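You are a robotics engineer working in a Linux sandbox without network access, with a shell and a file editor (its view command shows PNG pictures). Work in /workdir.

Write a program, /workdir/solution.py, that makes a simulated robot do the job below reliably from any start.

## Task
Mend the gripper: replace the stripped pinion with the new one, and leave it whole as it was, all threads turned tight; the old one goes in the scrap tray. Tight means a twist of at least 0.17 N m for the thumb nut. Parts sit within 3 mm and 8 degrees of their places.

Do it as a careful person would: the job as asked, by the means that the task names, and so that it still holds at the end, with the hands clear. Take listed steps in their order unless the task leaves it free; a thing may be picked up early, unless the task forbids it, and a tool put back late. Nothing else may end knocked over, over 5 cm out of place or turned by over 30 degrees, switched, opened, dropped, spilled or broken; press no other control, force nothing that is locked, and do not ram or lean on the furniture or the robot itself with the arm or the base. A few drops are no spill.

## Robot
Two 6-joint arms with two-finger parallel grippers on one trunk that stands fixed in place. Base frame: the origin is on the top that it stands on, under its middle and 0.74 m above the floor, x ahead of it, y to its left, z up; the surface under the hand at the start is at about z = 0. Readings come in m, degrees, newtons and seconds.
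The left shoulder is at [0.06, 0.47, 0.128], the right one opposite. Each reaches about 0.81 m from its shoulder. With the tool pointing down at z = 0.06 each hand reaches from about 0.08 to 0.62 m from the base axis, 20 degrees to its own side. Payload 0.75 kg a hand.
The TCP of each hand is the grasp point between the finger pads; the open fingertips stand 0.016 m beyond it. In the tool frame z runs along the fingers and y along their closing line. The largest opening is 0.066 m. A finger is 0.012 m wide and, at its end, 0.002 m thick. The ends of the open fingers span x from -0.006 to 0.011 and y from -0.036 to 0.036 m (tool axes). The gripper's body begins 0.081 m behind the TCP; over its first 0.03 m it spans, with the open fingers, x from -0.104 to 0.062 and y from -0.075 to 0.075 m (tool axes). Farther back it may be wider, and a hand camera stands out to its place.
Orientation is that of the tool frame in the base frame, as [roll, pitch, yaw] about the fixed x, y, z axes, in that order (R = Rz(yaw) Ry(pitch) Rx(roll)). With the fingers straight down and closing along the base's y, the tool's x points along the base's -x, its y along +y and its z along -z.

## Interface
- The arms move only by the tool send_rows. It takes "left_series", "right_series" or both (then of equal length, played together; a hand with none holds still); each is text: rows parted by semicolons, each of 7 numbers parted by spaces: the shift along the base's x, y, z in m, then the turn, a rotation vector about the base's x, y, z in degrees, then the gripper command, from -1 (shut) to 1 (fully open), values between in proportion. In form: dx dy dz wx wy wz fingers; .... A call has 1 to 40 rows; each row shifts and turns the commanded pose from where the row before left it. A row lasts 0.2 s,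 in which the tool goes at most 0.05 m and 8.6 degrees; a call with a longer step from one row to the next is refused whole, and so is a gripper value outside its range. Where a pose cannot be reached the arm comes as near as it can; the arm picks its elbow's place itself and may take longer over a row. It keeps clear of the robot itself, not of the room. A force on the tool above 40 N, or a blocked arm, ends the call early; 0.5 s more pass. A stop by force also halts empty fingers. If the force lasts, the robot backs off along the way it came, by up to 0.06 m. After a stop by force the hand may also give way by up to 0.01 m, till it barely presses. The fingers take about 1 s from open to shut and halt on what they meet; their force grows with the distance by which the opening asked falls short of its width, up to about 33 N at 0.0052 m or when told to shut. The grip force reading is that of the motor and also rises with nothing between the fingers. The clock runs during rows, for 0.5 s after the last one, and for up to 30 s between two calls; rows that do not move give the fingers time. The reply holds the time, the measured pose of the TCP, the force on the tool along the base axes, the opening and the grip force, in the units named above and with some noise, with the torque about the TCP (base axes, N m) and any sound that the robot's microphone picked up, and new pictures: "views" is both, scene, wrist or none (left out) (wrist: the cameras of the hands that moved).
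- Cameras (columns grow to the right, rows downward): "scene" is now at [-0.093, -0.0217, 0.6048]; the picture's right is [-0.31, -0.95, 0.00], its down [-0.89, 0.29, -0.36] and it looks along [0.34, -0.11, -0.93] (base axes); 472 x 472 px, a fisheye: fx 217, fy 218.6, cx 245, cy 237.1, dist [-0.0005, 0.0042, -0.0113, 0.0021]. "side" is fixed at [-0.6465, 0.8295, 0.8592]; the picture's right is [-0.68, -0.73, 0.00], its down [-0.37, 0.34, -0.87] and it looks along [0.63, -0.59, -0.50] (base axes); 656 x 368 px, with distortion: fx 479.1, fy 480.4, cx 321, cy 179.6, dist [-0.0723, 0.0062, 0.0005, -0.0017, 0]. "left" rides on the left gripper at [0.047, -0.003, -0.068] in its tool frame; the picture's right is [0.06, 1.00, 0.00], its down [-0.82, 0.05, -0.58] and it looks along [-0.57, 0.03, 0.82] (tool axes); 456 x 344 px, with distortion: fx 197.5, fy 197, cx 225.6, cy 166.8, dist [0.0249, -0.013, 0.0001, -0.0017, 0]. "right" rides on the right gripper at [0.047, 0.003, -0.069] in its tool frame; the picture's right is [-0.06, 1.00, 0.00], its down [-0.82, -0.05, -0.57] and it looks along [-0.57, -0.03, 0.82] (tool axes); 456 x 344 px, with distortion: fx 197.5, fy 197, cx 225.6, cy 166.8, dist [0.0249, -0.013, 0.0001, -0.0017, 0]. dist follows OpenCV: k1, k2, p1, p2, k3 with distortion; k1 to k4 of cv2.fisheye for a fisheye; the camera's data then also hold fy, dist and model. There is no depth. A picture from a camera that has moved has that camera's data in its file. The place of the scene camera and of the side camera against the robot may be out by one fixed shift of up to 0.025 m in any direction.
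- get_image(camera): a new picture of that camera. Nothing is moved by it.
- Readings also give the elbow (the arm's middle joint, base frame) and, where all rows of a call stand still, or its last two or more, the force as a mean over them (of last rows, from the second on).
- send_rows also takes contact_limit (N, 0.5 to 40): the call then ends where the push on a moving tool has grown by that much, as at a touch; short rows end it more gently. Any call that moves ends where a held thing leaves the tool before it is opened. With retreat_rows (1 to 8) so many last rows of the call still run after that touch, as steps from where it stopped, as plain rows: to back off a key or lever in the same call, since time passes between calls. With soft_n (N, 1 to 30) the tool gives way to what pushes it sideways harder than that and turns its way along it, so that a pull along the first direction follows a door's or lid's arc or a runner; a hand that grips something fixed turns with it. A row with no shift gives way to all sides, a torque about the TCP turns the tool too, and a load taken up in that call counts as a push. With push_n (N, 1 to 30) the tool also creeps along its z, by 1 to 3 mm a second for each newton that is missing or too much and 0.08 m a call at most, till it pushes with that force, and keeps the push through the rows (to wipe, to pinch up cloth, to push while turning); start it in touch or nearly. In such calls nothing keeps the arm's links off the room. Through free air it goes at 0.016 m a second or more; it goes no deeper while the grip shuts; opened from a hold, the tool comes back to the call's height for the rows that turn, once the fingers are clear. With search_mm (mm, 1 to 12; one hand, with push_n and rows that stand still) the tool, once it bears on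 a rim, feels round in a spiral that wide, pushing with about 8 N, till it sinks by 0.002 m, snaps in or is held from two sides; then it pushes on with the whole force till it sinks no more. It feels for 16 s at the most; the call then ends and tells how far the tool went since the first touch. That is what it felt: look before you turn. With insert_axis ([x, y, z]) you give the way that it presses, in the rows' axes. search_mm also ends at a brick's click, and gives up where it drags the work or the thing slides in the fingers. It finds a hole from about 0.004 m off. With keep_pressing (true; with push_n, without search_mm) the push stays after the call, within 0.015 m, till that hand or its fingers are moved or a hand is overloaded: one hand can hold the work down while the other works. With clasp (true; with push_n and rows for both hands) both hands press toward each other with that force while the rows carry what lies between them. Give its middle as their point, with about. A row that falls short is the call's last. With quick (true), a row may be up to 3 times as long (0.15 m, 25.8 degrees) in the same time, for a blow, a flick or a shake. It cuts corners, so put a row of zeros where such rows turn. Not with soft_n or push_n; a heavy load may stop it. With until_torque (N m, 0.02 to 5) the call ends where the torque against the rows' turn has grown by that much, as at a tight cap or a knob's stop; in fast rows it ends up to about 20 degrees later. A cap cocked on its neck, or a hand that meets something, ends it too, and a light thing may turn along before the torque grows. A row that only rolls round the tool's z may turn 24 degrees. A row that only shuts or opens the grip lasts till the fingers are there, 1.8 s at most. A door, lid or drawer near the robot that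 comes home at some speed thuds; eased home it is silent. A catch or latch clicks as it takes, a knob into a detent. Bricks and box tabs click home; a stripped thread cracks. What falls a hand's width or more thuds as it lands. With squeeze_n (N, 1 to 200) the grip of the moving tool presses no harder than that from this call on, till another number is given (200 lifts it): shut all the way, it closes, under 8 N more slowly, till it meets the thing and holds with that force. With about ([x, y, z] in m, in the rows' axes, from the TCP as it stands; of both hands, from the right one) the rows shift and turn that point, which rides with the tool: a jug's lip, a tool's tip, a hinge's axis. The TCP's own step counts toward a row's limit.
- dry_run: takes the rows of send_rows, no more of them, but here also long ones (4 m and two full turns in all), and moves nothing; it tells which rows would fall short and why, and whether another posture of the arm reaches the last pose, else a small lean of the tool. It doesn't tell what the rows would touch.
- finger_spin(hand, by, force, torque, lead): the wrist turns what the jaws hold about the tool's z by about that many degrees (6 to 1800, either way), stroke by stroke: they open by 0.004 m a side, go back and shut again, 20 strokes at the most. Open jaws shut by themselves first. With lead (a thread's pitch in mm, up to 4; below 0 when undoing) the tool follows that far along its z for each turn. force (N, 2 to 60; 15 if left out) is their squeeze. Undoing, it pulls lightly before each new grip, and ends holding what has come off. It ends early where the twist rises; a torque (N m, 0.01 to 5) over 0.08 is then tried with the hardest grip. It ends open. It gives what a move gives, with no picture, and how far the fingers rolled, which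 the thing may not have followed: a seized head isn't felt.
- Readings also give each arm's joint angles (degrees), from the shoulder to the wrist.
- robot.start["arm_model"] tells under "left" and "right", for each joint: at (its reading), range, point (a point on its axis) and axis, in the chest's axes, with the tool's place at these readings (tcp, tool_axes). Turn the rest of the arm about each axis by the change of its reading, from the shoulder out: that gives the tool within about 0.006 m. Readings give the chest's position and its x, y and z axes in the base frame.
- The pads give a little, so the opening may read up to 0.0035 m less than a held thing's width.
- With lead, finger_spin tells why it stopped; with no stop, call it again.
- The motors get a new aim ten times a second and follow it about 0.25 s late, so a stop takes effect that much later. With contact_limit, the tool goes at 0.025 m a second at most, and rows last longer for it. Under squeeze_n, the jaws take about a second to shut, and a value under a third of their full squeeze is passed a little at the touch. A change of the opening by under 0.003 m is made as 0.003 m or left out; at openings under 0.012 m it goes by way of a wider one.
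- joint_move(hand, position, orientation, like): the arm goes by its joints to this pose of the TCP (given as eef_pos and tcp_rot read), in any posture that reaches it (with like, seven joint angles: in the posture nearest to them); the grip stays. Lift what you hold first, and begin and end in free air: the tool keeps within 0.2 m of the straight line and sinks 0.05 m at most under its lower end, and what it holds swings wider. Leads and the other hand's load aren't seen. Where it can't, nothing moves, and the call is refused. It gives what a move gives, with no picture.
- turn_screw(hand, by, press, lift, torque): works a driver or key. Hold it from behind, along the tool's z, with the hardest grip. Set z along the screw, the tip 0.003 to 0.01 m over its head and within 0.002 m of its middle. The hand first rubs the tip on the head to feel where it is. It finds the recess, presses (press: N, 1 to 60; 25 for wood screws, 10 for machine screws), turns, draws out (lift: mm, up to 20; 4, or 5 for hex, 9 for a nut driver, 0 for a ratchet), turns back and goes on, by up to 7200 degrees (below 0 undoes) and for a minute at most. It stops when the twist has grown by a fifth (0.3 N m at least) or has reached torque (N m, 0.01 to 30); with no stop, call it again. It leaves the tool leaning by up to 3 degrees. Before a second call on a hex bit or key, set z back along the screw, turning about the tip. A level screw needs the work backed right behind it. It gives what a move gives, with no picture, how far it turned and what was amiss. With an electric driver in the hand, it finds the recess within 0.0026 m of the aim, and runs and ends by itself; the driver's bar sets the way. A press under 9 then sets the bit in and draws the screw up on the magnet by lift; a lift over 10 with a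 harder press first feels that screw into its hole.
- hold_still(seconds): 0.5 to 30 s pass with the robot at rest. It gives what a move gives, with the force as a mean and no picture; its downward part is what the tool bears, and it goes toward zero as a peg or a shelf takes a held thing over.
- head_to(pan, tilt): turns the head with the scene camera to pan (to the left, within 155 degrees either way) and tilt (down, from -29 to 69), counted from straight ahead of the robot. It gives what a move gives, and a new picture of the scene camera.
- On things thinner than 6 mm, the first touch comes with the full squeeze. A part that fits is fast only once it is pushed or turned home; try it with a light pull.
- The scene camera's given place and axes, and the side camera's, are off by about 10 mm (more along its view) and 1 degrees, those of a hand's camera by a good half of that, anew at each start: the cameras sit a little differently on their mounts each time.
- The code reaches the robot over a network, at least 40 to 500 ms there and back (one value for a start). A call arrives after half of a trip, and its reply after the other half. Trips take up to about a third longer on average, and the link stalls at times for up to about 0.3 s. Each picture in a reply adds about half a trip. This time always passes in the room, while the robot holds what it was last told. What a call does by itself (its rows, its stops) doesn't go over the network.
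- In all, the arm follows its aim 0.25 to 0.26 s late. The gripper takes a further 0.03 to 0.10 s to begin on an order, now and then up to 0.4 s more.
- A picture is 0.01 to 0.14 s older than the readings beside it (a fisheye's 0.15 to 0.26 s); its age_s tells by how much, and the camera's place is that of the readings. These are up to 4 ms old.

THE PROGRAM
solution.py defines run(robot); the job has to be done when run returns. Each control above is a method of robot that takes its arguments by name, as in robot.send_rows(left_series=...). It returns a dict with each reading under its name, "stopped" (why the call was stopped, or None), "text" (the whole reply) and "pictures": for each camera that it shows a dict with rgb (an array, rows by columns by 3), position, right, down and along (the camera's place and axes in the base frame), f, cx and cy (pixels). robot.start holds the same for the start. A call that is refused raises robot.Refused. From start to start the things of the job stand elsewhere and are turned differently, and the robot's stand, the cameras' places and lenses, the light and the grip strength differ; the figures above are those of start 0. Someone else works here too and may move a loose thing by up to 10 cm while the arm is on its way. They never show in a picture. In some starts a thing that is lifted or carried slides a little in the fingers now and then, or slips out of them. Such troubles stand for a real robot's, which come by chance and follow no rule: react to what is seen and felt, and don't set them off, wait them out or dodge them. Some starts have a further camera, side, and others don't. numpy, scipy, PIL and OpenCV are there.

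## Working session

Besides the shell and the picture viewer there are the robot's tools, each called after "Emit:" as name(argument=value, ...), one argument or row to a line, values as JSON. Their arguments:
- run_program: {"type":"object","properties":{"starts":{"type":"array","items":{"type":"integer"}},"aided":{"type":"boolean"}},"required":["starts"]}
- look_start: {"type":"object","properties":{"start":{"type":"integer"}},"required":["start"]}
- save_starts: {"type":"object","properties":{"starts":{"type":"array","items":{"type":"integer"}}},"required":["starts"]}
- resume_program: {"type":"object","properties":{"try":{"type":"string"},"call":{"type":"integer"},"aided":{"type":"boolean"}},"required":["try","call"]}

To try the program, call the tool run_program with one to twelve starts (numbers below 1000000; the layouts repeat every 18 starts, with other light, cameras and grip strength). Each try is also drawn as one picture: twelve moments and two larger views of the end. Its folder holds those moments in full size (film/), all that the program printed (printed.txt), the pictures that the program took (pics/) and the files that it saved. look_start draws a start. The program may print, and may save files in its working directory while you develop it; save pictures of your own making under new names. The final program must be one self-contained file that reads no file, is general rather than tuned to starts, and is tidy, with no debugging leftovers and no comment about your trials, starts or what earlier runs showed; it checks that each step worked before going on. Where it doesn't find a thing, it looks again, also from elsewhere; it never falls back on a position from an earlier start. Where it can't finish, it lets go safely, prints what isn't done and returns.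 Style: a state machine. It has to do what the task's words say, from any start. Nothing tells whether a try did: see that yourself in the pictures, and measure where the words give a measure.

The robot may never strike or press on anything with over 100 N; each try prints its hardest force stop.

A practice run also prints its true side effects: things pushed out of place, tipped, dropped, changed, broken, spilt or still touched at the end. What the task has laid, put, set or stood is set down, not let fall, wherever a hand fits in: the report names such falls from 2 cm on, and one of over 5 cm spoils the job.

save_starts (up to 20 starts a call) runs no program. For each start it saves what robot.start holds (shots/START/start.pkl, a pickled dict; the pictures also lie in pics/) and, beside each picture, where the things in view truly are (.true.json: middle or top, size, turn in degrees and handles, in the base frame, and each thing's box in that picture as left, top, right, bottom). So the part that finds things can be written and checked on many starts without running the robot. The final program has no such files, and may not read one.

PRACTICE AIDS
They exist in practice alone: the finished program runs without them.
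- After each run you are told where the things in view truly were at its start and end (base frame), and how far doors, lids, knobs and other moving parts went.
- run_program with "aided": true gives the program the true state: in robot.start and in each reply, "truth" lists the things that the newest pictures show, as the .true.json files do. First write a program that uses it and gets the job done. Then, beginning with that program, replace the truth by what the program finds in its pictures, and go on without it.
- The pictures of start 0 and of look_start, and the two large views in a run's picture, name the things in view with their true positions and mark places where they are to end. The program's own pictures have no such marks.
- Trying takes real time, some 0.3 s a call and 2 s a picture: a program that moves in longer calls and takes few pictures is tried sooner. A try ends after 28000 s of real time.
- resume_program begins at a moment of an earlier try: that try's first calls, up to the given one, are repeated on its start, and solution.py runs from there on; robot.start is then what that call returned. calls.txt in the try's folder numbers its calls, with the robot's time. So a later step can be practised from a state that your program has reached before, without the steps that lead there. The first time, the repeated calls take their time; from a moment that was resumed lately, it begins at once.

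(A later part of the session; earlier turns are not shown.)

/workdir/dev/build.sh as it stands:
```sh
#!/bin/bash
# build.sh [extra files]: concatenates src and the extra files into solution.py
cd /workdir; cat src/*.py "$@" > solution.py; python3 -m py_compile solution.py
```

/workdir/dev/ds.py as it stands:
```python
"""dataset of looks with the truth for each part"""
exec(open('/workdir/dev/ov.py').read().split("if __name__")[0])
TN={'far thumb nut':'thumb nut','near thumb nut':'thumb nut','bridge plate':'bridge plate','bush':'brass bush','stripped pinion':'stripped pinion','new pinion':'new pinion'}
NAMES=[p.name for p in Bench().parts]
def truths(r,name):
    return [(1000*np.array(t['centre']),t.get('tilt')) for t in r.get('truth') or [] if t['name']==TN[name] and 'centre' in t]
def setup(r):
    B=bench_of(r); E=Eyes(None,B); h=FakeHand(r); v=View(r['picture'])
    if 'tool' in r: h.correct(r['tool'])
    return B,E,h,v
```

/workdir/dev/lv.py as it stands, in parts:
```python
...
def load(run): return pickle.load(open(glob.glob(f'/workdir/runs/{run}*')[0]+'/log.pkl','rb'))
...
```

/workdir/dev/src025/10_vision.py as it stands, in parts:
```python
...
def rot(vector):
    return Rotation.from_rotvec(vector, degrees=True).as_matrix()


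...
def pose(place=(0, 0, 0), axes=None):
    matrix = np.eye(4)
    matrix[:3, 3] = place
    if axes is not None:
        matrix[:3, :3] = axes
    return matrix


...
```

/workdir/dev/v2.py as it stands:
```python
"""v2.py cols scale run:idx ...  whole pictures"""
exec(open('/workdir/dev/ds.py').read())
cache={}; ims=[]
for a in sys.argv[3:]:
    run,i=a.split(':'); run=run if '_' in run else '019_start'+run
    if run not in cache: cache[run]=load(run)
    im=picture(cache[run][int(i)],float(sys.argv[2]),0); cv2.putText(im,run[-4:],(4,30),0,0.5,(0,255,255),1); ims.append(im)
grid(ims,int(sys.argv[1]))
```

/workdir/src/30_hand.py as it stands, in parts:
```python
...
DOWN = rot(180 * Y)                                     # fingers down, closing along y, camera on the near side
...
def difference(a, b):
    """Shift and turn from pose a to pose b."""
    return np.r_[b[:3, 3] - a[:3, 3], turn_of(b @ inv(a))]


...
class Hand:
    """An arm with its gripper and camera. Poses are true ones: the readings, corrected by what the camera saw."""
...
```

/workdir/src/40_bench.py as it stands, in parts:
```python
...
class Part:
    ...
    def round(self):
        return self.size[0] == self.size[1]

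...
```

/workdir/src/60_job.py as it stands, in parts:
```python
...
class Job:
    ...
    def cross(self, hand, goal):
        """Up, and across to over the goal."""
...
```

```bash
cd /workdir; python3 dev/drops.py 026 | tail -70; cat dev/exp7.py
```

```text
312 drop S6 park far thumb nut loose at [194, -37, 203] look ['24'] -> [([154, 30, 124], -90.0, 0), ([199, 18, 126], 21.0, 90)] | FAILED 
312 drop S21 lift near thumb nut loose at [161, 31, 190] look ['139'] -> [([226, 66, 85], 177.0, 57), ([68, -17, 12], 98.0, 90)] | DONE n  6
312 drop S34 park bridge plate loose at [141, -157, 141] look ['203'] -> [([131, -156, 4], -91.0, 0)] | DONE b  2
312 drop S52 park new pinion seat at [262, -44, 208] look ['236'] -> [([270, -47, 10], 97.0, 0)] | DONE n  2
312 drop S72 fit bridge plate seat at [179, -3, 206] look ['274'] -> [([67, -41, 4], 127.0, 0)] | DONE b  5
313 drop S11 park near thumb nut loose at [246, -194, 205] look ['44'] -> [([229, -166, 10], -25.0, 0), ([262, -115, 10], -171.0, 0)] | DONE n  2
313 drop S21 park bridge plate loose at [202, -142, 206] look ['62'] -> [([178, -105, 4], -137.0, 0)] | FAILED 
313 drop S50 scrap stripped pinion tray at [125, -190, 156] look ['88'] -> [([122, -188, 14], -134.0, 0)] | DONE s  1
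313 drop S60 fit new pinion seat at [143, 28, 205] look ['106'] -> [([133, -2, 87], 87.0, 122)] | DONE n  3
314 drop S6 park far thumb nut loose at [193, -61, 204] look ['24'] -> [([104, 30, 124], -90.0, 0), ([299, 17, 12], 126.0, 90)] | DONE f  2
314 drop S21 park bridge plate loose at [203, -54, 204] look ['60'] -> [([276, 15, 4], 123.0, 0)] | DONE b  2
314 drop S39 fit new pinion seat at [138, 32, 147] look ['95'] -> [([140, 30, 84], 13.0, 0)] | DONE n  1
314 drop S55 park far thumb nut seat at [103, -126, 205] look ['125'] -> [([205, -117, 10], -57.0, 0), ([182, -133, 12], -60.0, 90)] | DONE f  3
315 drop S11 park near thumb nut loose at [110, 28, 204] look ['43'] -> [([104, 30, 130], 73.0, 0), ([112, -142, 10], -142.0, 0)] | TROUBL 
315 NAT  S15 unscrew near thumb nut loose at [88, 26, 142] look ['48'] -> [([104, 30, 130], 7.0, 0), ([112, -142, 10], -142.0, 0)] | DONE n  3
315 drop S30 park bush loose at [93, -54, 204] look ['69'] -> [([33, -46, 10], -111.0, 90)] | FAILED 
315 drop S52 lift new pinion seat at [142, 282, 35] look ['137'] -> [([129, 292, 180], -6.0, 1)] | DONE n  2
315 drop S60 fit bridge plate seat at [199, -166, 205] look ['149'] -> [([147, -206, 26], -91.0, 26)] | DONE b  1
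315 drop S71 fit far thumb nut seat at [118, -150, 205] look ['169'] -> [([89, -218, 10], 62.0, 0), ([113, -144, 10], -176.0, 0)] | DONE f  1
316 drop S6 park far thumb nut loose at [178, -72, 274] look ['24'] -> [([104, -70, 124], -90.0, 0), ([201, -40, 18], -92.0, 180)] | FAILED 
316 drop S36 park bridge plate loose at [191, -174, 207] look ['132'] -> [([179, -181, 4], -81.0, 0)] | FAILED 
316 drop S61 park bush loose at [324, -282, 64] look ['151'] -> [([324, -275, 6], 151.0, 0)] | DONE b  2
316 drop S71 scrap stripped pinion tray at [164, -177, 207] look ['166'] -> [([244, -195, 13], 58.0, 121)] | FAILED 
316 drop S96 fit new pinion seat at [139, -72, 144] look ['232'] -> [([140, -70, 84], -168.0, 0)] | DONE n  1
317 drop S27 park new pinion seat at [77, 195, 206] look ['76'] -> [([77, 177, 10], -86.0, 0)] | DONE n  1
317 drop S38 fit bush seat at [141, -72, 206] look ['94'] -> [([162, -81, 6], -16.0, 180)] | DONE b  4
317 drop S61 fit bridge plate seat at [244, -267, 204] look ['139'] -> [([258, -311, 4], -91.0, 0)] | DONE b  1
318 drop S11 park near thumb nut loose at [122, 3, 208] look ['57'] -> [([56, -53, 12], -2.0, 90), ([196, -124, 10], 154.0, 0)] | DONE n  2
318 drop S25 park bush loose at [232, -204, 206] look ['81'] -> [([222, -188, 6], -56.0, 0)] | DONE b  2
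318 drop S33 lift stripped pinion tray at [146, 25, 157] look ['94'] -> [([140, 30, 84], -90.0, 0)] | DONE s  1
319 drop S27 fit new pinion seat at [194, -24, 144] look ['78'] -> [([190, -20, 84], -166.0, 0)] | DONE n  1
319 NAT  S36 lift bridge plate seat at [274, -312, 41] look ['95'] -> [([272, -311, 4], -85.0, 0)] | TROUBL 
319 NAT  S42 fit bridge plate seat at [194, -22, 178] look ['103'] -> [([36, 80, 4], -122.0, 180)] | DONE b  3
319 drop S57 fit far thumb nut seat at [245, -155, 205] look ['131'] -> [([345, -213, 10], -170.0, 0), ([250, -146, 10], 7.0, 180)] | DONE f  3
320 drop S15 park bridge plate loose at [227, -253, 206] look ['51'] -> [([210, -240, 4], -53.0, 0)] | DONE b  3
320 drop S29 lift bush loose at [144, -73, 140] look ['74'] -> [([140, -70, 100], -99.0, 0)] | DONE b  2
320 drop S43 fit new pinion seat at [142, -74, 148] look ['100'] -> [([140, -70, 84], 39.0, 0)] | DONE n  1
320 drop S54 fit bridge plate seat at [382, 404, 309] look ['118'] -> [([378, 414, 4], 90.0, 0)] | DONE b  1
321 drop S21 lift stripped pinion tray at [135, -68, 155] look ['63'] -> [([140, -66, 122], -80.0, 23)] | DONE s  2
321 drop S34 fit new pinion seat at [134, -68, 142] look ['89'] -> [([140, -70, 84], -64.0, 0)] | DONE n  1
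321 drop S40 fit bush seat at [368, -506, 207] look ['96'] -> [([366, -523, 6], -122.0, 0)] | FAILED 
322 drop S11 park near thumb nut loose at [169, -26, 201] look ['43'] -> [([65, 152, 11], -90.0, 57), ([76, -138, 10], -33.0, 0)] | DONE n  3
322 drop S24 park bridge plate loose at [235, -138, 204] look ['64'] -> [([210, -19, 102], -2.0, 90)] | FAILED 
323 drop S11 park near thumb nut loose at [253, -125, 142] look ['44'] -> [([255, -123, 10], -21.0, 0), ([142, -119, 10], 35.0, 0)] | DONE n  2
323 drop S21 park bridge plate loose at [191, 28, 205] look ['58'] -> [([191, 28, 121], -89.0, 19)] | DONE b  2
323 drop S35 scrap stripped pinion tray at [181, -269, 44] look ['83'] -> [([182, -269, 14], -15.0, 0)] | DONE s  1
323 drop S45 fit new pinion seat at [190, 26, 156] look ['102'] -> [([190, 30, 84], -166.0, 0)] | DONE n  1
323 drop S51 fit bush seat at [322, -109, 207] look ['109'] -> [([323, -109, 6], -15.0, 0)] | DONE b  1
323 drop S71 fit near thumb nut seat at [155, 26, 152] look ['151'] -> [([153, 31, 185], -165.0, 1), ([226, 30, 130], -62.0, 0)] | DONE n  1


# ---- recovery from parts that leave the fingers (practice only: the fingers are opened on the way)
PATIENCE = 7
ARM = dict(step=None, left=None, rng=None)
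_send = Hand.send
def _send2(self, steps):
    job = JOB[0] if JOB else None
    if job and job.plan and job.hand is self and job.part.where == 'hand' and self.grip < 0 and STATE[0] in ('lift', 'park', 'scrap', 'fit'):
        if ARM['rng'] is None: ARM['rng'] = np.random.default_rng(int(abs(job.bench.fixture[0, 3] * 1000 + self.reply['t'] * 10)))
        rng = ARM['rng']
        if ARM['step'] != len(job.plan):
            ARM['step'] = len(job.plan)
            ARM['rows'] = rng.random() < 0.5
            ARM['left'] = (rng.uniform(10, 170) if ARM['rows'] else rng.uniform(25, 420)) if rng.random() < (0.45 if job.part is not job.bench.new else 0.9) else None
        if ARM['left'] is not None:
            gone = np.cumsum([1.0 if ARM['rows'] else np.linalg.norm(s[:3]) for s in steps])
            if gone[-1] > ARM['left']:
                k = int(np.searchsorted(gone, ARM['left'])); ARM['left'] = None
                rows = [(s, -1.0) for s in steps[:k]] + [(s, 0.8) for s in list(steps[k:k + 2])] + [(np.zeros(6), 0.8)] * 2
                text = "; ".join(" ".join(f"{v:.6f}" for v in (*(s[:3] / 1000), *s[3:], g)) for s, g in rows[-40:])
                aim = self.aim
                for s, _ in rows[-40:]: aim = pose(aim[:3, 3] + s[:3], rot(s[3:]) @ aim[:3, :3])
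                self.heed(self.robot.send_rows(**{self.side + "_series": text}), aim)
                _send(self, [np.zeros(6)] * 6)
                note('DROP', job.part.name, job.goal, 'at', self.tool[:3, 3], 'rel', apply(inv(job.bench.fixture), self.tool[:3, 3]))
                raise Trouble('dropped on purpose')
            ARM['left'] -= gone[-1]
    _send(self, steps)
Hand.send = _send2
def _skip(self):
    part, B = self.part, self.bench
    note('FAILED', part.name, self.goal); print('FAILED', part.name, self.goal)
    self.back_off()
    if self.holding(): self.set_down(self.free_spot(part))
    gone = [part] + (B.nuts if part is B.plate else [])
    if part.where == 'seat' and self.goal != 'seat' or part is B.new or distance(part.pose, B.fixture) < 60: self.plan = []
    self.plan = [(p, g) for p, g in self.plan if p not in gone]; self.setbacks = 0
    return self.choose
Job.give_up = _skip
def _noscrew(self):
    self.let_go(22); self.hand.move(at_height(self.hand.tool, TRANSIT), 10); return self.step_done
Job.screw = _noscrew
_done = Job.step_done
def _done2(self):
    note('DONE', self.part.name, self.goal, 'setbacks', self.setbacks); return _done(self)
Job.step_done = _done2
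_search = Job.search
def _search2(self, part):
    try: _search(self, part)
    except Trouble as e:
        if "isn't found" in str(e): self.setbacks += 3
        raise
Job.search = _search2
```

```bash
cd /workdir; grep -n "STATE\|TROUBLE\|spot \|see_again\|truth" runs/026_start318/log.txt | sed -n 1,30p | cut -c1-330; echo ......; grep -n "STATE\|TROUBLE\|spot \|see_again\|truth" runs/026_start318/log.txt | tail -22 | cut -c1-330
```

```text
3:STATE 0 survey far thumb nut loose t 0.0 calls 2
10:    truth [('new pinio', [70, 240, 10], 91.0, 0), ('bridge pl', [140, 30, 110], -90.0, 0), ('thumb nut', [104, 30, 124], -90.0, 0), ('thumb nut', [176, 30, 124], -90.0, 0)]
16:    truth [('new pinio', [70, 240, 10], 91.0, 0), ('bridge pl', [140, 30, 110], -90.0, 0), ('thumb nut', [104, 30, 124], -90.0, 0), ('thumb nut', [176, 30, 124], -90.0, 0)]
18:STATE 1 register far thumb nut loose t 21.6 calls 14
25:    truth [('new pinio', [70, 240, 10], 91.0, 0), ('bridge pl', [140, 30, 110], -90.0, 0), ('thumb nut', [104, 30, 124], -90.0, 0), ('thumb nut', [176, 30, 124], -90.0, 0)]
37:    truth [('new pinio', [70, 240, 10], 91.0, 0), ('bridge pl', [140, 30, 110], -90.0, 0), ('thumb nut', [104, 30, 124], -90.0, 0), ('thumb nut', [176, 30, 124], -90.0, 0)]
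46:    truth [('new pinio', [70, 240, 10], 91.0, 0), ('brass bus', [140, 30, 100], -90.0, 0), ('bridge pl', [140, 30, 110], -90.0, 0), ('thumb nut', [104, 30, 124], -90.0, 0), ('thumb nut', [176, 30, 124], -90.0, 0), ('stripped ', [140, 30, 84], -90.0, 0)]
47:    spot new pinion True [((0.8), np.int64(226)), ((0.79), np.int64(212)), ((0.79), np.int64(202))] 431 at [ 77.24 234.38  -4.03] tilt 0.2 yaw -152.3 9.0s
54:    truth [('new pinio', [82, 333, 10], 87.0, 0), ('bridge pl', [140, 30, 110], -90.0, 0), ('thumb nut', [104, 30, 124], -90.0, 0), ('thumb nut', [176, 30, 124], -90.0, 0)]
55:    spot new pinion False [((0.11), np.int64(42)), ((0.1), np.int64(41)), ((0.1), np.int64(39))] 260 at [ 77.24 234.38  -4.03] tilt 0.2 yaw -152.3 7.6s
68:    truth [('new pinio', [82, 333, 10], 87.0, 0), ('bridge pl', [140, 30, 110], -90.0, 0), ('thumb nut', [104, 30, 124], -90.0, 0), ('thumb nut', [176, 30, 124], -90.0, 0)]
69:    spot new pinion False [((0.16), np.int64(77)), ((0.16), np.int64(77)), ((0.16), np.int64(86))] 208 at [ 77.24 234.38  -4.03] tilt 0.2 yaw -152.3 4.9s
81:    truth [('new pinio', [82, 333, 10], 87.0, 0), ('bridge pl', [140, 30, 110], -90.0, 0), ('thumb nut', [104, 30, 124], -90.0, 0), ('thumb nut', [176, 30, 124], -90.0, 0)]
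83:    spot new pinion False [((0.11), np.int64(52)), ((0.1), np.int64(47)), ((0.1), np.int64(25))] 156 at [ 77.24 234.38  -4.03] tilt 0.2 yaw -152.3 3.8s
92:    truth [('new pinio', [82, 333, 10], 87.0, 0), ('bridge pl', [140, 30, 110], -90.0, 0), ('thumb nut', [104, 30, 124], -90.0, 0), ('thumb nut', [176, 30, 124], -90.0, 0)]
94:    spot new pinion False [((0.92), np.int64(84)), ((0.92), np.int64(84)), ((0.92), np.int64(82))] 778 at [ 77.24 234.38  -4.03] tilt 0.2 yaw -152.3 16.6s
102:    truth [('new pinio', [82, 333, 10], 87.0, 0), ('bridge pl', [140, 30, 110], -90.0, 0), ('thumb nut', [104, 30, 124], -90.0, 0), ('thumb nut', [176, 30, 124], -90.0, 0)]
104:    spot new pinion False [((0.53), np.int64(151)), ((0.49), np.int64(134)), ((0.48), np.int64(136))] 806 at [ 77.24 234.38  -4.03] tilt 0.2 yaw -152.3 15.8s
112:    truth [('new pinio', [82, 333, 10], 87.0, 0), ('bridge pl', [140, 30, 110], -90.0, 0), ('thumb nut', [104, 30, 124], -90.0, 0), ('thumb nut', [176, 30, 124], -90.0, 0), ('stripped ', [140, 30, 84], -90.0, 0)]
114:    spot new pinion False [((0.68), np.int64(187)), ((0.67), np.int64(179)), ((0.66), np.int64(168))] 890 at [ 77.24 234.38  -4.03] tilt 0.2 yaw -152.3 21.2s
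123:    truth [('new pinio', [82, 333, 10], 87.0, 0), ('bridge pl', [140, 30, 110], -90.0, 0), ('thumb nut', [104, 30, 124], -90.0, 0), ('thumb nut', [176, 30, 124], -90.0, 0)]
125:    spot new pinion False [((0.18), np.int64(49)), ((0.18), np.int64(30)), ((0.17), np.int64(47))] 104 at [ 77.24 234.38  -4.03] tilt 0.2 yaw -152.3 2.4s
133:    truth [('new pinio', [82, 333, 10], 87.0, 0), ('bridge pl', [140, 30, 110], -90.0, 0), ('thumb nut', [104, 30, 124], -90.0, 0), ('thumb nut', [176, 30, 124], -90.0, 0)]
135:    spot new pinion False [((0.48), np.int64(133)), ((0.48), np.int64(139)), ((0.47), np.int64(137))] 667 at [ 77.24 234.38  -4.03] tilt 0.2 yaw -152.3 15.7s
143:    truth [('new pinio', [82, 333, 10], 87.0, 0), ('bridge pl', [140, 30, 110], -90.0, 0), ('thumb nut', [104, 30, 124], -90.0, 0), ('thumb nut', [176, 30, 124], -90.0, 0)]
145:    spot new pinion True [((0.63), np.int64(258)), ((0.63), np.int64(256)), ((0.63), np.int64(255))] 960 at [187.66  75.55  80.75] tilt 44.5 yaw 93.4 22.0s
155:    truth [('new pinio', [82, 333, 10], 87.0, 0), ('bridge pl', [140, 30, 110], -90.0, 0), ('thumb nut', [104, 30, 124], -90.0, 0), ('thumb nut', [176, 30, 124], -90.0, 0), ('stripped ', [140, 30, 84], -90.0, 0)]
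157:    spot new pinion False [((0.46), np.int64(175)), ((0.46), np.int64(173)), ((0.46), np.int64(176))] 191 at [187.66  75.55  80.75] tilt 44.5 yaw 93.4 5.7s
165:    truth [('new pinio', [82, 333, 10], 87.0, 0), ('bridge pl', [140, 30, 110], -90.0, 0), ('thumb nut', [104, 30, 124], -90.0, 0), ('thumb nut', [176, 30, 124], -90.0, 0), ('stripped ', [140, 30, 84], -90.0, 0)]
167:    spot new pinion False [((0.52), np.int64(193)), ((0.52), np.int64(194)), ((0.51), np.int64(192))] 510 at [187.66  75.55  80.75] tilt 44.5 yaw 93.4 12.4s
......
1124:    truth [('new pinio', [82, 333, 10], 87.0, 0), ('brass bus', [226, -198, 6], -13.0, 0), ('bridge pl', [236, -307, 4], -92.0, 0), ('thumb nut', [339, -326, 10], 134.0, 0), ('thumb nut', [196, -124, 10], 154.0, 0), ('stripped ', [79, -236, 14], -41.0, 0)]
1125:    spot new pinion True [((0.8), np.int64(206)), ((0.8), np.int64(213)), ((0.8), np.int64(205))] 324 at [ 85.13 329.45  -1.25] tilt 1.2 yaw -130.1 5.5s
1134:    truth [('new pinio', [82, 333, 10], 87.0, 0), ('brass bus', [226, -198, 6], -13.0, 0), ('bridge pl', [236, -307, 4], -92.0, 0), ('thumb nut', [339, -326, 10], 134.0, 0), ('thumb nut', [196, -124, 10], 154.0, 0), ('stripped ', [79, -236, 14], -41.0, 0)]
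1135:    spot new pinion True [((0.78), np.int64(201)), ((0.78), np.int64(200)), ((0.78), np.int64(200))] 338 at [ 85.65 329.4   -3.93] tilt 0.7 yaw -130.4 6.3s
1136:TROUBLE pick_up Trouble('no hand can get at the new pinion')
1137:STATE 56 recover new pinion seat t 1872.7 calls 800
1141:STATE 57 locate new pinion seat t 1886.5 calls 803
1142:STATE 58 pick_up new pinion seat t 1886.5 calls 803
1149:    truth [('new pinio', [82, 333, 10], 87.0, 0), ('brass bus', [226, -198, 6], -13.0, 0), ('bridge pl', [236, -307, 4], -92.0, 0), ('thumb nut', [339, -326, 10], 134.0, 0), ('thumb nut', [196, -124, 10], 154.0, 0), ('stripped ', [79, -236, 14], -41.0, 0)]
1150:    spot new pinion True [((0.82), np.int64(342)), ((0.82), np.int64(331)), ((0.82), np.int64(340))] 327 at [ 84.99 329.69  -1.64] tilt 1.9 yaw -155.7 6.1s
1158:    truth [('new pinio', [82, 333, 10], 87.0, 0), ('brass bus', [226, -198, 6], -13.0, 0), ('bridge pl', [236, -307, 4], -92.0, 0), ('thumb nut', [339, -326, 10], 134.0, 0), ('thumb nut', [196, -124, 10], 154.0, 0), ('stripped ', [79, -236, 14], -41.0, 0)]
1159:    spot new pinion True [((0.8), np.int64(206)), ((0.8), np.int64(206)), ((0.8), np.int64(205))] 324 at [ 85.28 329.22  -1.94] tilt 1.1 yaw -156.1 5.8s
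1160:TROUBLE pick_up Trouble('no hand can get at the new pinion')
1161:STATE 59 recover new pinion seat t 1913.1 calls 816
1165:STATE 60 locate new pinion seat t 1926.3 calls 819
1166:STATE 61 pick_up new pinion seat t 1926.3 calls 819
1173:    truth [('new pinio', [82, 333, 10], 87.0, 0), ('brass bus', [226, -198, 6], -13.0, 0), ('bridge pl', [236, -307, 4], -92.0, 0), ('thumb nut', [339, -326, 10], 134.0, 0), ('thumb nut', [196, -124, 10], 154.0, 0), ('stripped ', [79, -236, 14], -41.0, 0)]
1174:    spot new pinion True [((0.8), np.int64(345)), ((0.8), np.int64(347)), ((0.79), np.int64(203))] 334 at [ 85.56 329.13  -2.76] tilt 0.5 yaw 49.8 6.4s
1183:    truth [('new pinio', [82, 333, 10], 87.0, 0), ('brass bus', [226, -198, 6], -13.0, 0), ('bridge pl', [236, -307, 4], -92.0, 0), ('thumb nut', [339, -326, 10], 134.0, 0), ('thumb nut', [196, -124, 10], 154.0, 0), ('stripped ', [79, -236, 14], -41.0, 0)]
1184:    spot new pinion True [((0.79), np.int64(203)), ((0.79), np.int64(203)), ((0.79), np.int64(203))] 265 at [ 85.31 329.2   -0.37] tilt 0.6 yaw 49.6 5.4s
1185:TROUBLE pick_up Trouble('no hand can get at the new pinion')
1190:STATE 62 finish   t 1971.1 calls 836
```

```bash
cd /workdir; cat > /tmp/newp.py <<'E'
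import json,glob
for n in range(18):
    out=[]
    for f in sorted(glob.glob(f'/workdir/shots/{n}/**/*.true.json',recursive=True)):
        d=json.load(open(f))
        items=d if isinstance(d,list) else d.get('things',d)
        for t in items:
            if isinstance(t,dict) and 'centre' in t and (('new' in t['name']) or 'tray' in t['name'] or 'bush' in t['name'] or 'spacer' in t['name']):
                out.append((t['name'],tuple(round(1000*c) for c in t['centre'])))
    print(n,sorted(set(out)))
E
python3 /tmp/newp.py
```

```text
0 [('new pinion', (196, 231, 10)), ('scrap tray', (82, -230, 16))]
1 [('new pinion', (260, 109, 10)), ('scrap tray', (153, -272, 16))]
2 [('new pinion', (291, 56, 17)), ('scrap tray', (103, -177, 16))]
3 [('new pinion', (286, 71, 10)), ('scrap tray', (300, -323, 16))]
4 [('new pinion', (238, 217, 10)), ('scrap tray', (152, -210, 16))]
5 [('new pinion', (232, 5, 10)), ('scrap tray', (151, -142, 16))]
6 [('new pinion', (279, 19, 10)), ('scrap tray', (298, -202, 16))]
7 [('new pinion', (91, 220, 10))]
8 [('new pinion', (209, 324, 10)), ('scrap tray', (161, -261, 16))]
9 [('new pinion', (231, 185, 16)), ('scrap tray', (220, -175, 16))]
10 [('new pinion', (139, 240, 10)), ('scrap tray', (185, -271, 16))]
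11 [('new pinion', (106, 169, 10)), ('scrap tray', (75, -263, 16))]
12 [('new pinion', (70, 240, 10)), ('scrap tray', (76, -236, 16))]
13 [('new pinion', (274, 192, 10)), ('scrap tray', (104, -241, 16))]
14 [('new pinion', (172, 264, 10)), ('scrap tray', (48, -270, 16))]
15 [('new pinion', (229, 228, 10)), ('scrap tray', (40, -230, 16))]
16 [('new pinion', (314, 184, 10)), ('scrap tray', (175, -232, 16))]
17 [('new pinion', (284, 333, 10)), ('scrap tray', (182, -272, 16))]
```

```bash
cd /workdir; grep -n "look" runs/026_start318/log.txt | tail -8; python3 dev/v2.py 2 1.5 026_start318:117 026_start318:118; python3 - <<'E'
import pickle
s=pickle.load(open('/workdir/shots/0/start.pkl','rb'))
m=s['arm_model']['left']
for k in m: print(k,m[k])
E
ls runs/026_start318/film
```

```text
1098:  look 111 left t 1810.2
1108:  look 112 left t 1829.5
1123:  look 113 left t 1852.8
1133:  look 114 left t 1872.7
1148:  look 115 left t 1894.8
1157:  look 116 left t 1913.1
1172:  look 117 left t 1935.6
1182:  look 118 left t 1958.1
at [0.13, -1.95, 0.0, 77.26, -0.11, 105.41, -0.15]
range [[-175.0, 175.0], [-104.0, 70.0], [0.0, 0.0], [2.0, 178.0], [-175.0, 175.0], [-105.0, 126.0], [-175.0, 175.0]]
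point [[0.06, 0.47, -0.048], [0.06, 0.47, 0.0], [0.06, 0.47, 0.0], [0.1093, 0.4699, 0.3019], [0.3028, 0.4695, 0.3526], [0.3995, 0.4692, 0.378], [0.3982, 0.4694, 0.2732]]
axis [[0.0, 0.0, -1.0], [0.0022, 1.0, 0.0], [0.0, 0.0, 0.0], [0.0022, 1.0, 0.0], [-0.9673, 0.0022, -0.2536], [0.0018, 1.0, 0.0018], [0.0125, -0.0018, 0.9999]]
slides [False, False, False, False, False, False, False]
tcp [0.3971, 0.4696, 0.1783]
tool_axes [[-0.9999, 0.0035, 0.0117], [0.0036, 1.0, 0.0018], [-0.0117, 0.0018, -0.9999]]
00_0s.png
01_50s.png
02_110s.png
03_187s.png
04_372s.png
05_587s.png
06_797s.png
07_1038s.png
08_1215s.png
09_1375s.png
10_1608s.png
11_1976s.png
```

View /workdir/start0/pics/000_side.png

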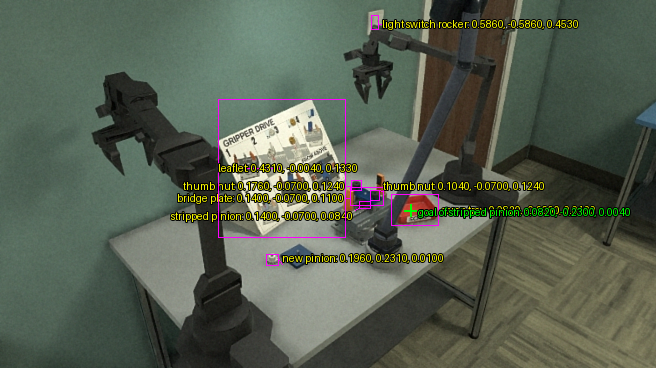

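View /tmp/m.png

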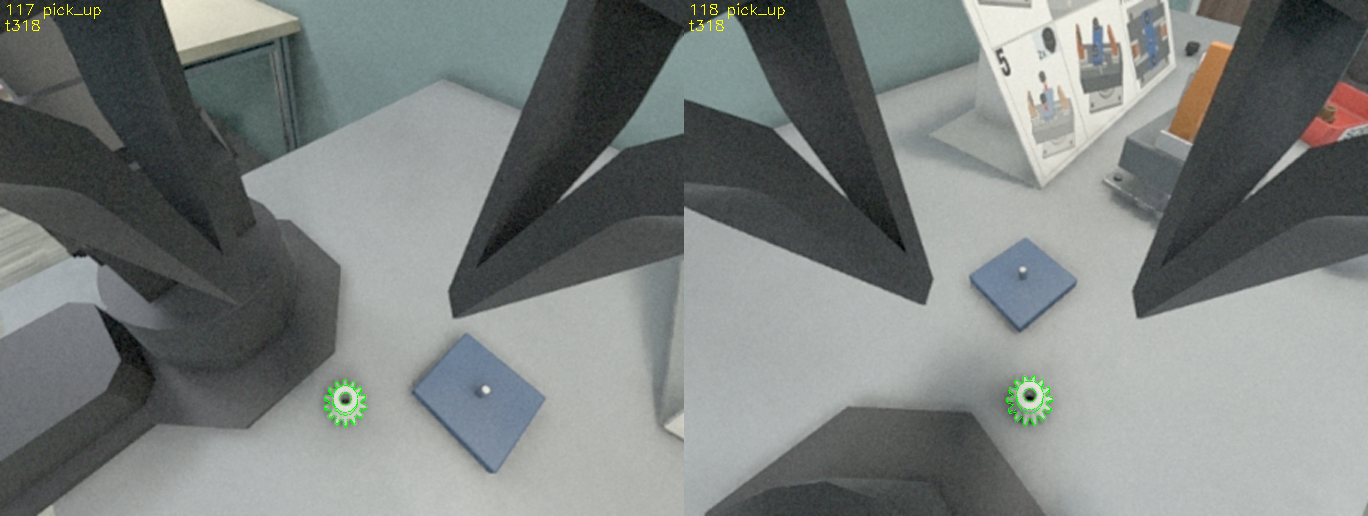

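View /workdir/runs/026_start318/film/11_1976s.png

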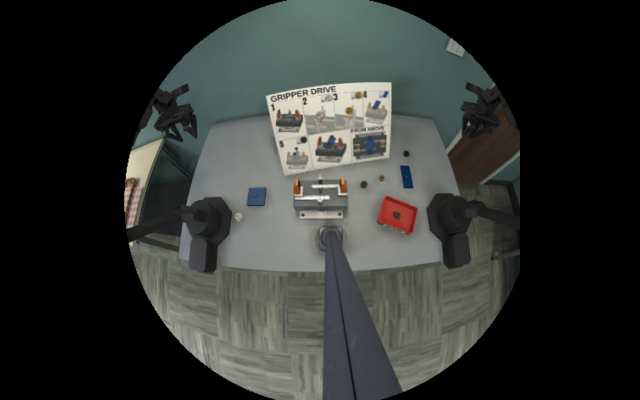

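```bash
cd /workdir; cat > dev/exp8.py <<'E'


def run(robot):
    hand = Hand(robot, "left")
    out = open('dry.txt', 'w')
    first = True
    for az in (-90, -60, -120, -30):
      for r in (170, 150, 135, 120):
        line = []
        for lean in (0, 15, 30):
          for yaw in (0, 45, -45, 90, -90):
            d = np.array([np.cos(np.radians(az)), np.sin(np.radians(az)), 0])
            p = hand.shoulder * (1, 1, 0) + r * d + 30 * Z
            R = rot(lean * np.cross(Z, d)) @ rot((az + yaw) * Z) @ DOWN
            goal = pose(p, R)
            mid = pose(hand.shoulder * (1, 1, 0) + 260 * d + 200 * Z, R)
            over = goal @ pose(-100 * Z)
            rows, at = [], hand.reading
            for T in (mid, over, goal):
                s = difference(at, T); at = T
                rows.append(" ".join(f"{v:.5f}" for v in (*(s[:3] / 1000), *s[3:], -0.03)))
            try:
                rep = robot.dry_run(left_series="; ".join(rows))
                text = rep["text"]
            except robot.Refused as e:
                text = 'REFUSED ' + str(e)
            print(az, r, 'lean', lean, 'yaw', yaw, 'ztool', R[:, 2].round(2), '|', text.replace('\n', ' | '), file=out, flush=True)
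E
dev/build.sh dev/exp8.py
```

```text
(no output)
```

Emit:
run_program(
  starts=[0],
)

```text
start 0: the program ran to its end; ended at 11 s after 241 calls; force stops 0; side effects: none; picture: runs/027_start0/film.png
truly, at the start (base frame, m): new pinion middle [0.196, 0.231, 0.01], turned -20.0 degrees; bridge plate middle [0.14, -0.07, 0.11], turned -90.0 degrees; thumb nut middle [0.104, -0.07, 0.124], turned -90.0 degrees; thumb nut middle [0.176, -0.07, 0.124], turned -90.0 degrees; stripped pinion middle [0.14, -0.07, 0.084], turned -90.0 degrees; scrap tray top [0.082, -0.23, 0.004], turned -118.0 degrees; leaflet middle [0.431, -0.004, 0.133], turned -80.0 degrees; scrap tray middle [0.082, -0.23, 0.016], turned -118.0 degrees; light switch rocker middle [0.586, -0.586, 0.453], turned to 7.0 degrees (shut -7.0, open 7.0)
truly, at the end (base frame, m): new pinion middle [0.196, 0.231, 0.01], turned -20.0 degrees; bridge plate middle [0.14, -0.07, 0.11], turned -90.0 degrees; thumb nut middle [0.104, -0.07, 0.124], turned -90.0 degrees; thumb nut middle [0.176, -0.07, 0.124], turned -90.0 degrees; stripped pinion middle [0.14, -0.07, 0.084], turned -90.0 degrees; scrap tray top [0.082, -0.23, 0.004], turned -118.0 degrees; leaflet middle [0.431, -0.004, 0.133], turned -80.0 degrees; scrap tray middle [0.082, -0.23, 0.016], turned -118.0 degrees; light switch rocker middle [0.586, -0.586, 0.453], turned to 7.0 degrees (shut -7.0, open 7.0)
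truly, parts that move: light switch rocker turns from -7 (shut) to 7 (open) degrees: 7 at the start, 7 to 7 on the way, 7 at the end
```

```bash
cd /workdir; sed -n 1,60p runs/027_start0/dry.txt | cut -c1-330
```

```text
-90 170 lean 0 yaw 0 ztool [ 0. -0. -1.] | every row is in reach
-90 170 lean 0 yaw 45 ztool [ 0. -0. -1.] | every row is in reach
-90 170 lean 0 yaw -45 ztool [-0. -0. -1.] | left hand would fall short: row 3 (row 3: the arm would meet the robot's body; short by 0.009 m and 0.0 degrees; no clear posture reaches the last pose from here; it does with the tool turned by [11.0, 11.0, 0.0] degrees about the base axes)
-90 170 lean 0 yaw 90 ztool [ 0.  0. -1.] | left hand would fall short: row 3 (row 3: the arm would meet the robot's body; short by 0.009 m and 0.0 degrees; no clear posture reaches the last pose from here; it does with the tool turned by [0.0, 15.0, 0.0] degrees about the base axes)
-90 170 lean 0 yaw -90 ztool [-0. -0. -1.] | every row is in reach
-90 170 lean 15 yaw 0 ztool [-0.    0.26 -0.97] | every row is in reach
-90 170 lean 15 yaw 45 ztool [ 0.    0.26 -0.97] | every row is in reach
-90 170 lean 15 yaw -45 ztool [-0.    0.26 -0.97] | every row is in reach
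-90 170 lean 15 yaw 90 ztool [ 0.    0.26 -0.97] | every row is in reach
-90 170 lean 15 yaw -90 ztool [-0.    0.26 -0.97] | every row is in reach
-90 170 lean 30 yaw 0 ztool [-0.    0.5  -0.87] | every row is in reach
-90 170 lean 30 yaw 45 ztool [ 0.    0.5  -0.87] | every row is in reach
-90 170 lean 30 yaw -45 ztool [-0.    0.5  -0.87] | every row is in reach
-90 170 lean 30 yaw 90 ztool [ 0.    0.5  -0.87] | every row is in reach
-90 170 lean 30 yaw -90 ztool [-0.    0.5  -0.87] | every row is in reach
-90 150 lean 0 yaw 0 ztool [ 0. -0. -1.] | every row is in reach
-90 150 lean 0 yaw 45 ztool [ 0. -0. -1.] | left hand would fall short: row 3 (row 3: the arm would meet the robot's body; short by 0.017 m and 0.0 degrees; no clear posture reaches the last pose from here; it does with the tool turned by [11.0, 11.0, 0.0] degrees about the base axes)
-90 150 lean 0 yaw -45 ztool [-0. -0. -1.] | left hand would fall short: row 3 (row 3: the arm would meet the robot's body; short by 0.049 m and 0.0 degrees; no clear posture reaches the last pose from here; it does with the tool turned by [21.0, 21.0, -1.0] degrees about the base axes)
-90 150 lean 0 yaw 90 ztool [ 0.  0. -1.] | left hand would fall short: row 3 (row 3: the arm would meet the robot's body; short by 0.056 m and 0.0 degrees; no clear posture reaches the last pose from here; it does with the tool turned by [21.0, 21.0, 0.0] degrees about the base axes)
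-90 150 lean 0 yaw -90 ztool [-0. -0. -1.] | left hand would fall short: row 3 (row 3: the arm would meet the robot's body; short by 0.055 m and 0.0 degrees; no clear posture reaches the last pose from here; it does with the tool turned by [30.0, 0.0, -1.0] degrees about the base axes)
-90 150 lean 15 yaw 0 ztool [-0.    0.26 -0.97] | every row is in reach
-90 150 lean 15 yaw 45 ztool [ 0.    0.26 -0.97] | every row is in reach
-90 150 lean 15 yaw -45 ztool [-0.    0.26 -0.97] | left hand would fall short: row 3 (row 3: the arm would meet the robot's body; short by 0.011 m and 0.0 degrees; no clear posture reaches the last pose from here; it does with the tool turned by [11.0, 10.0, 2.0] degrees about the base axes)
-90 150 lean 15 yaw 90 ztool [ 0.    0.26 -0.97] | left hand would fall short: row 3 (row 3: the arm would meet the robot's body; short by 0.023 m and 0.0 degrees; no clear posture reaches the last pose from here; it does with the tool turned by [11.0, 10.0, 3.0] degrees about the base axes)
-90 150 lean 15 yaw -90 ztool [-0.    0.26 -0.97] | left hand would fall short: row 3 (row 3: the arm would meet the robot's body; short by 0.017 m and 0.0 degrees; no clear posture reaches the last pose from here; it does with the tool turned by [15.0, 0.0, 0.0] degrees about the base axes)
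-90 150 lean 30 yaw 0 ztool [-0.    0.5  -0.87] | every row is in reach
-90 150 lean 30 yaw 45 ztool [ 0.    0.5  -0.87] | every row is in reach
-90 150 lean 30 yaw -45 ztool [-0.    0.5  -0.87] | every row is in reach
-90 150 lean 30 yaw 90 ztool [ 0.    0.5  -0.87] | every row is in reach
-90 150 lean 30 yaw -90 ztool [-0.    0.5  -0.87] | every row is in reach
-90 135 lean 0 yaw 0 ztool [ 0. -0. -1.] | left hand would fall short: row 3 (row 3: the arm would meet the robot's body; short by 0.005 m and 0.0 degrees; no clear posture reaches the last pose from here; it does with the tool turned by [11.0, 11.0, 0.0] degrees about the base axes)
-90 135 lean 0 yaw 45 ztool [ 0. -0. -1.] | left hand would fall short: row 3 (row 3: the arm would meet the robot's body; short by 0.057 m and 0.0 degrees; no clear posture reaches the last pose from here)
-90 135 lean 0 yaw -45 ztool [-0. -0. -1.] | left hand would fall short: row 3 (row 3: the arm would meet the robot's body; short by 0.072 m and 0.0 degrees; no clear posture reaches the last pose from here)
-90 135 lean 0 yaw 90 ztool [ 0.  0. -1.] | left hand would fall short: row 3 (row 3: the arm would meet the robot's body; short by 0.071 m and 0.0 degrees; no clear posture reaches the last pose from here)
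-90 135 lean 0 yaw -90 ztool [-0. -0. -1.] | left hand would fall short: row 3 (row 3: the arm would meet the robot's body; short by 0.07 m and 0.0 degrees; no clear posture reaches the last pose from here)
-90 135 lean 15 yaw 0 ztool [-0.    0.26 -0.97] | every row is in reach
-90 135 lean 15 yaw 45 ztool [ 0.    0.26 -0.97] | left hand would fall short: row 3 (row 3: the arm would meet the robot's body; short by 0.018 m and 0.0 degrees; no clear posture reaches the last pose from here; it does with the tool turned by [11.0, -10.0, -2.0] degrees about the base axes)
-90 135 lean 15 yaw -45 ztool [-0.    0.26 -0.97] | left hand would fall short: row 3 (row 3: the arm would meet the robot's body; short by 0.047 m and 0.0 degrees; no clear posture reaches the last pose from here)
-90 135 lean 15 yaw 90 ztool [ 0.    0.26 -0.97] | left hand would fall short: row 3 (row 3: the arm would meet the robot's body; short by 0.055 m and 0.0 degrees; no clear posture reaches the last pose from here)
-90 135 lean 15 yaw -90 ztool [-0.    0.26 -0.97] | left hand would fall short: row 3 (row 3: the arm would meet the robot's body; short by 0.051 m and 0.0 degrees; no clear posture reaches the last pose from here)
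-90 135 lean 30 yaw 0 ztool [-0.    0.5  -0.87] | every row is in reach
-90 135 lean 30 yaw 45 ztool [ 0.    0.5  -0.87] | left hand would fall short: row 3 (row 3: the arm would meet the robot's body; short by 0.006 m and 0.0 degrees; no clear posture reaches the last pose from here; it does with the tool turned by [11.0, -9.0, -5.0] degrees about the base axes)
-90 135 lean 30 yaw -45 ztool [-0.    0.5  -0.87] | left hand would fall short: row 3 (row 3: the arm would meet the robot's body; short by 0.023 m and 0.0 degrees; no clear posture reaches the last pose from here)
-90 135 lean 30 yaw 90 ztool [ 0.    0.5  -0.87] | left hand would fall short: row 3 (row 3: the arm would meet the robot's body; short by 0.03 m and 0.0 degrees; no clear posture reaches the last pose from here)
-90 135 lean 30 yaw -90 ztool [-0.    0.5  -0.87] | left hand would fall short: row 3 (row 3: the arm would meet the robot's body; short by 0.028 m and 0.0 degrees; no clear posture reaches the last pose from here)
-90 120 lean 0 yaw 0 ztool [ 0. -0. -1.] | left hand would fall short: row 3 (row 3: the arm would meet the robot's body; short by 0.057 m and 0.0 degrees; no clear posture reaches the last pose from here)
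-90 120 lean 0 yaw 45 ztool [ 0. -0. -1.] | left hand would fall short: row 3 (row 3: the arm would meet the robot's body; short by 0.07 m and 0.0 degrees; no clear posture reaches the last pose from here)
-90 120 lean 0 yaw -45 ztool [-0. -0. -1.] | left hand would fall short: row 3 (row 3: the arm would meet the robot's body; short by 0.069 m and 0.0 degrees; no clear posture reaches the last pose from here)
-90 120 lean 0 yaw 90 ztool [ 0.  0. -1.] | left hand would fall short: row 3 (row 3: the arm would meet the robot's body; short by 0.07 m and 0.0 degrees; no clear posture reaches the last pose from here)
-90 120 lean 0 yaw -90 ztool [-0. -0. -1.] | left hand would fall short: row 3 (row 3: the arm would meet the robot's body; short by 0.07 m and 0.0 degrees; no clear posture reaches the last pose from here)
-90 120 lean 15 yaw 0 ztool [-0.    0.26 -0.97] | left hand would fall short: row 3 (row 3: the arm would meet the robot's body; short by 0.016 m and 0.0 degrees; no clear posture reaches the last pose from here; it does with the tool turned by [0.0, 15.0, 4.0] degrees about the base axes)
-90 120 lean 15 yaw 45 ztool [ 0.    0.26 -0.97] | left hand would fall short: row 3 (row 3: the arm would meet the robot's body; short by 0.062 m and 0.0 degrees; no clear posture reaches the last pose from here)
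-90 120 lean 15 yaw -45 ztool [-0.    0.26 -0.97] | left hand would fall short: row 3 (row 3: the arm would meet the robot's body; short by 0.066 m and 0.0 degrees; no clear posture reaches the last pose from here)
-90 120 lean 15 yaw 90 ztool [ 0.    0.26 -0.97] | left hand would fall short: row 3 (row 3: the arm would meet the robot's body; short by 0.063 m and 0.0 degrees; no clear posture reaches the last pose from here)
-90 120 lean 15 yaw -90 ztool [-0.    0.26 -0.97] | left hand would fall short: row 3 (row 3: the arm would meet the robot's body; short by 0.062 m and 0.0 degrees; no clear posture reaches the last pose from here)
-90 120 lean 30 yaw 0 ztool [-0.    0.5  -0.87] | left hand would fall short: row 3 (row 3: the arm would meet the robot's body; short by 0.014 m and 0.0 degrees; no clear posture reaches the last pose from here; it does with the tool turned by [-11.0, 9.0, 5.0] degrees about the base axes)
-90 120 lean 30 yaw 45 ztool [ 0.    0.5  -0.87] | left hand would fall short: row 3 (row 3: the arm would meet the robot's body; short by 0.034 m and 0.0 degrees; no clear posture reaches the last pose from here)
-90 120 lean 30 yaw -45 ztool [-0.    0.5  -0.87] | left hand would fall short: row 3 (row 3: the arm would meet the robot's body; short by 0.055 m and 0.0 degrees; no clear posture reaches the last pose from here)
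-90 120 lean 30 yaw 90 ztool [ 0.    0.5  -0.87] | left hand would fall short: row 3 (row 3: the arm would meet the robot's body; short by 0.058 m and 0.0 degrees; no clear posture reaches the last pose from here)
-90 120 lean 30 yaw -90 ztool [-0.    0.5  -0.87] | left hand would fall short: row 3 (row 3: the arm would meet the robot's body; short by 0.056 m and 0.0 degrees; no clear posture reaches the last pose from here)
```

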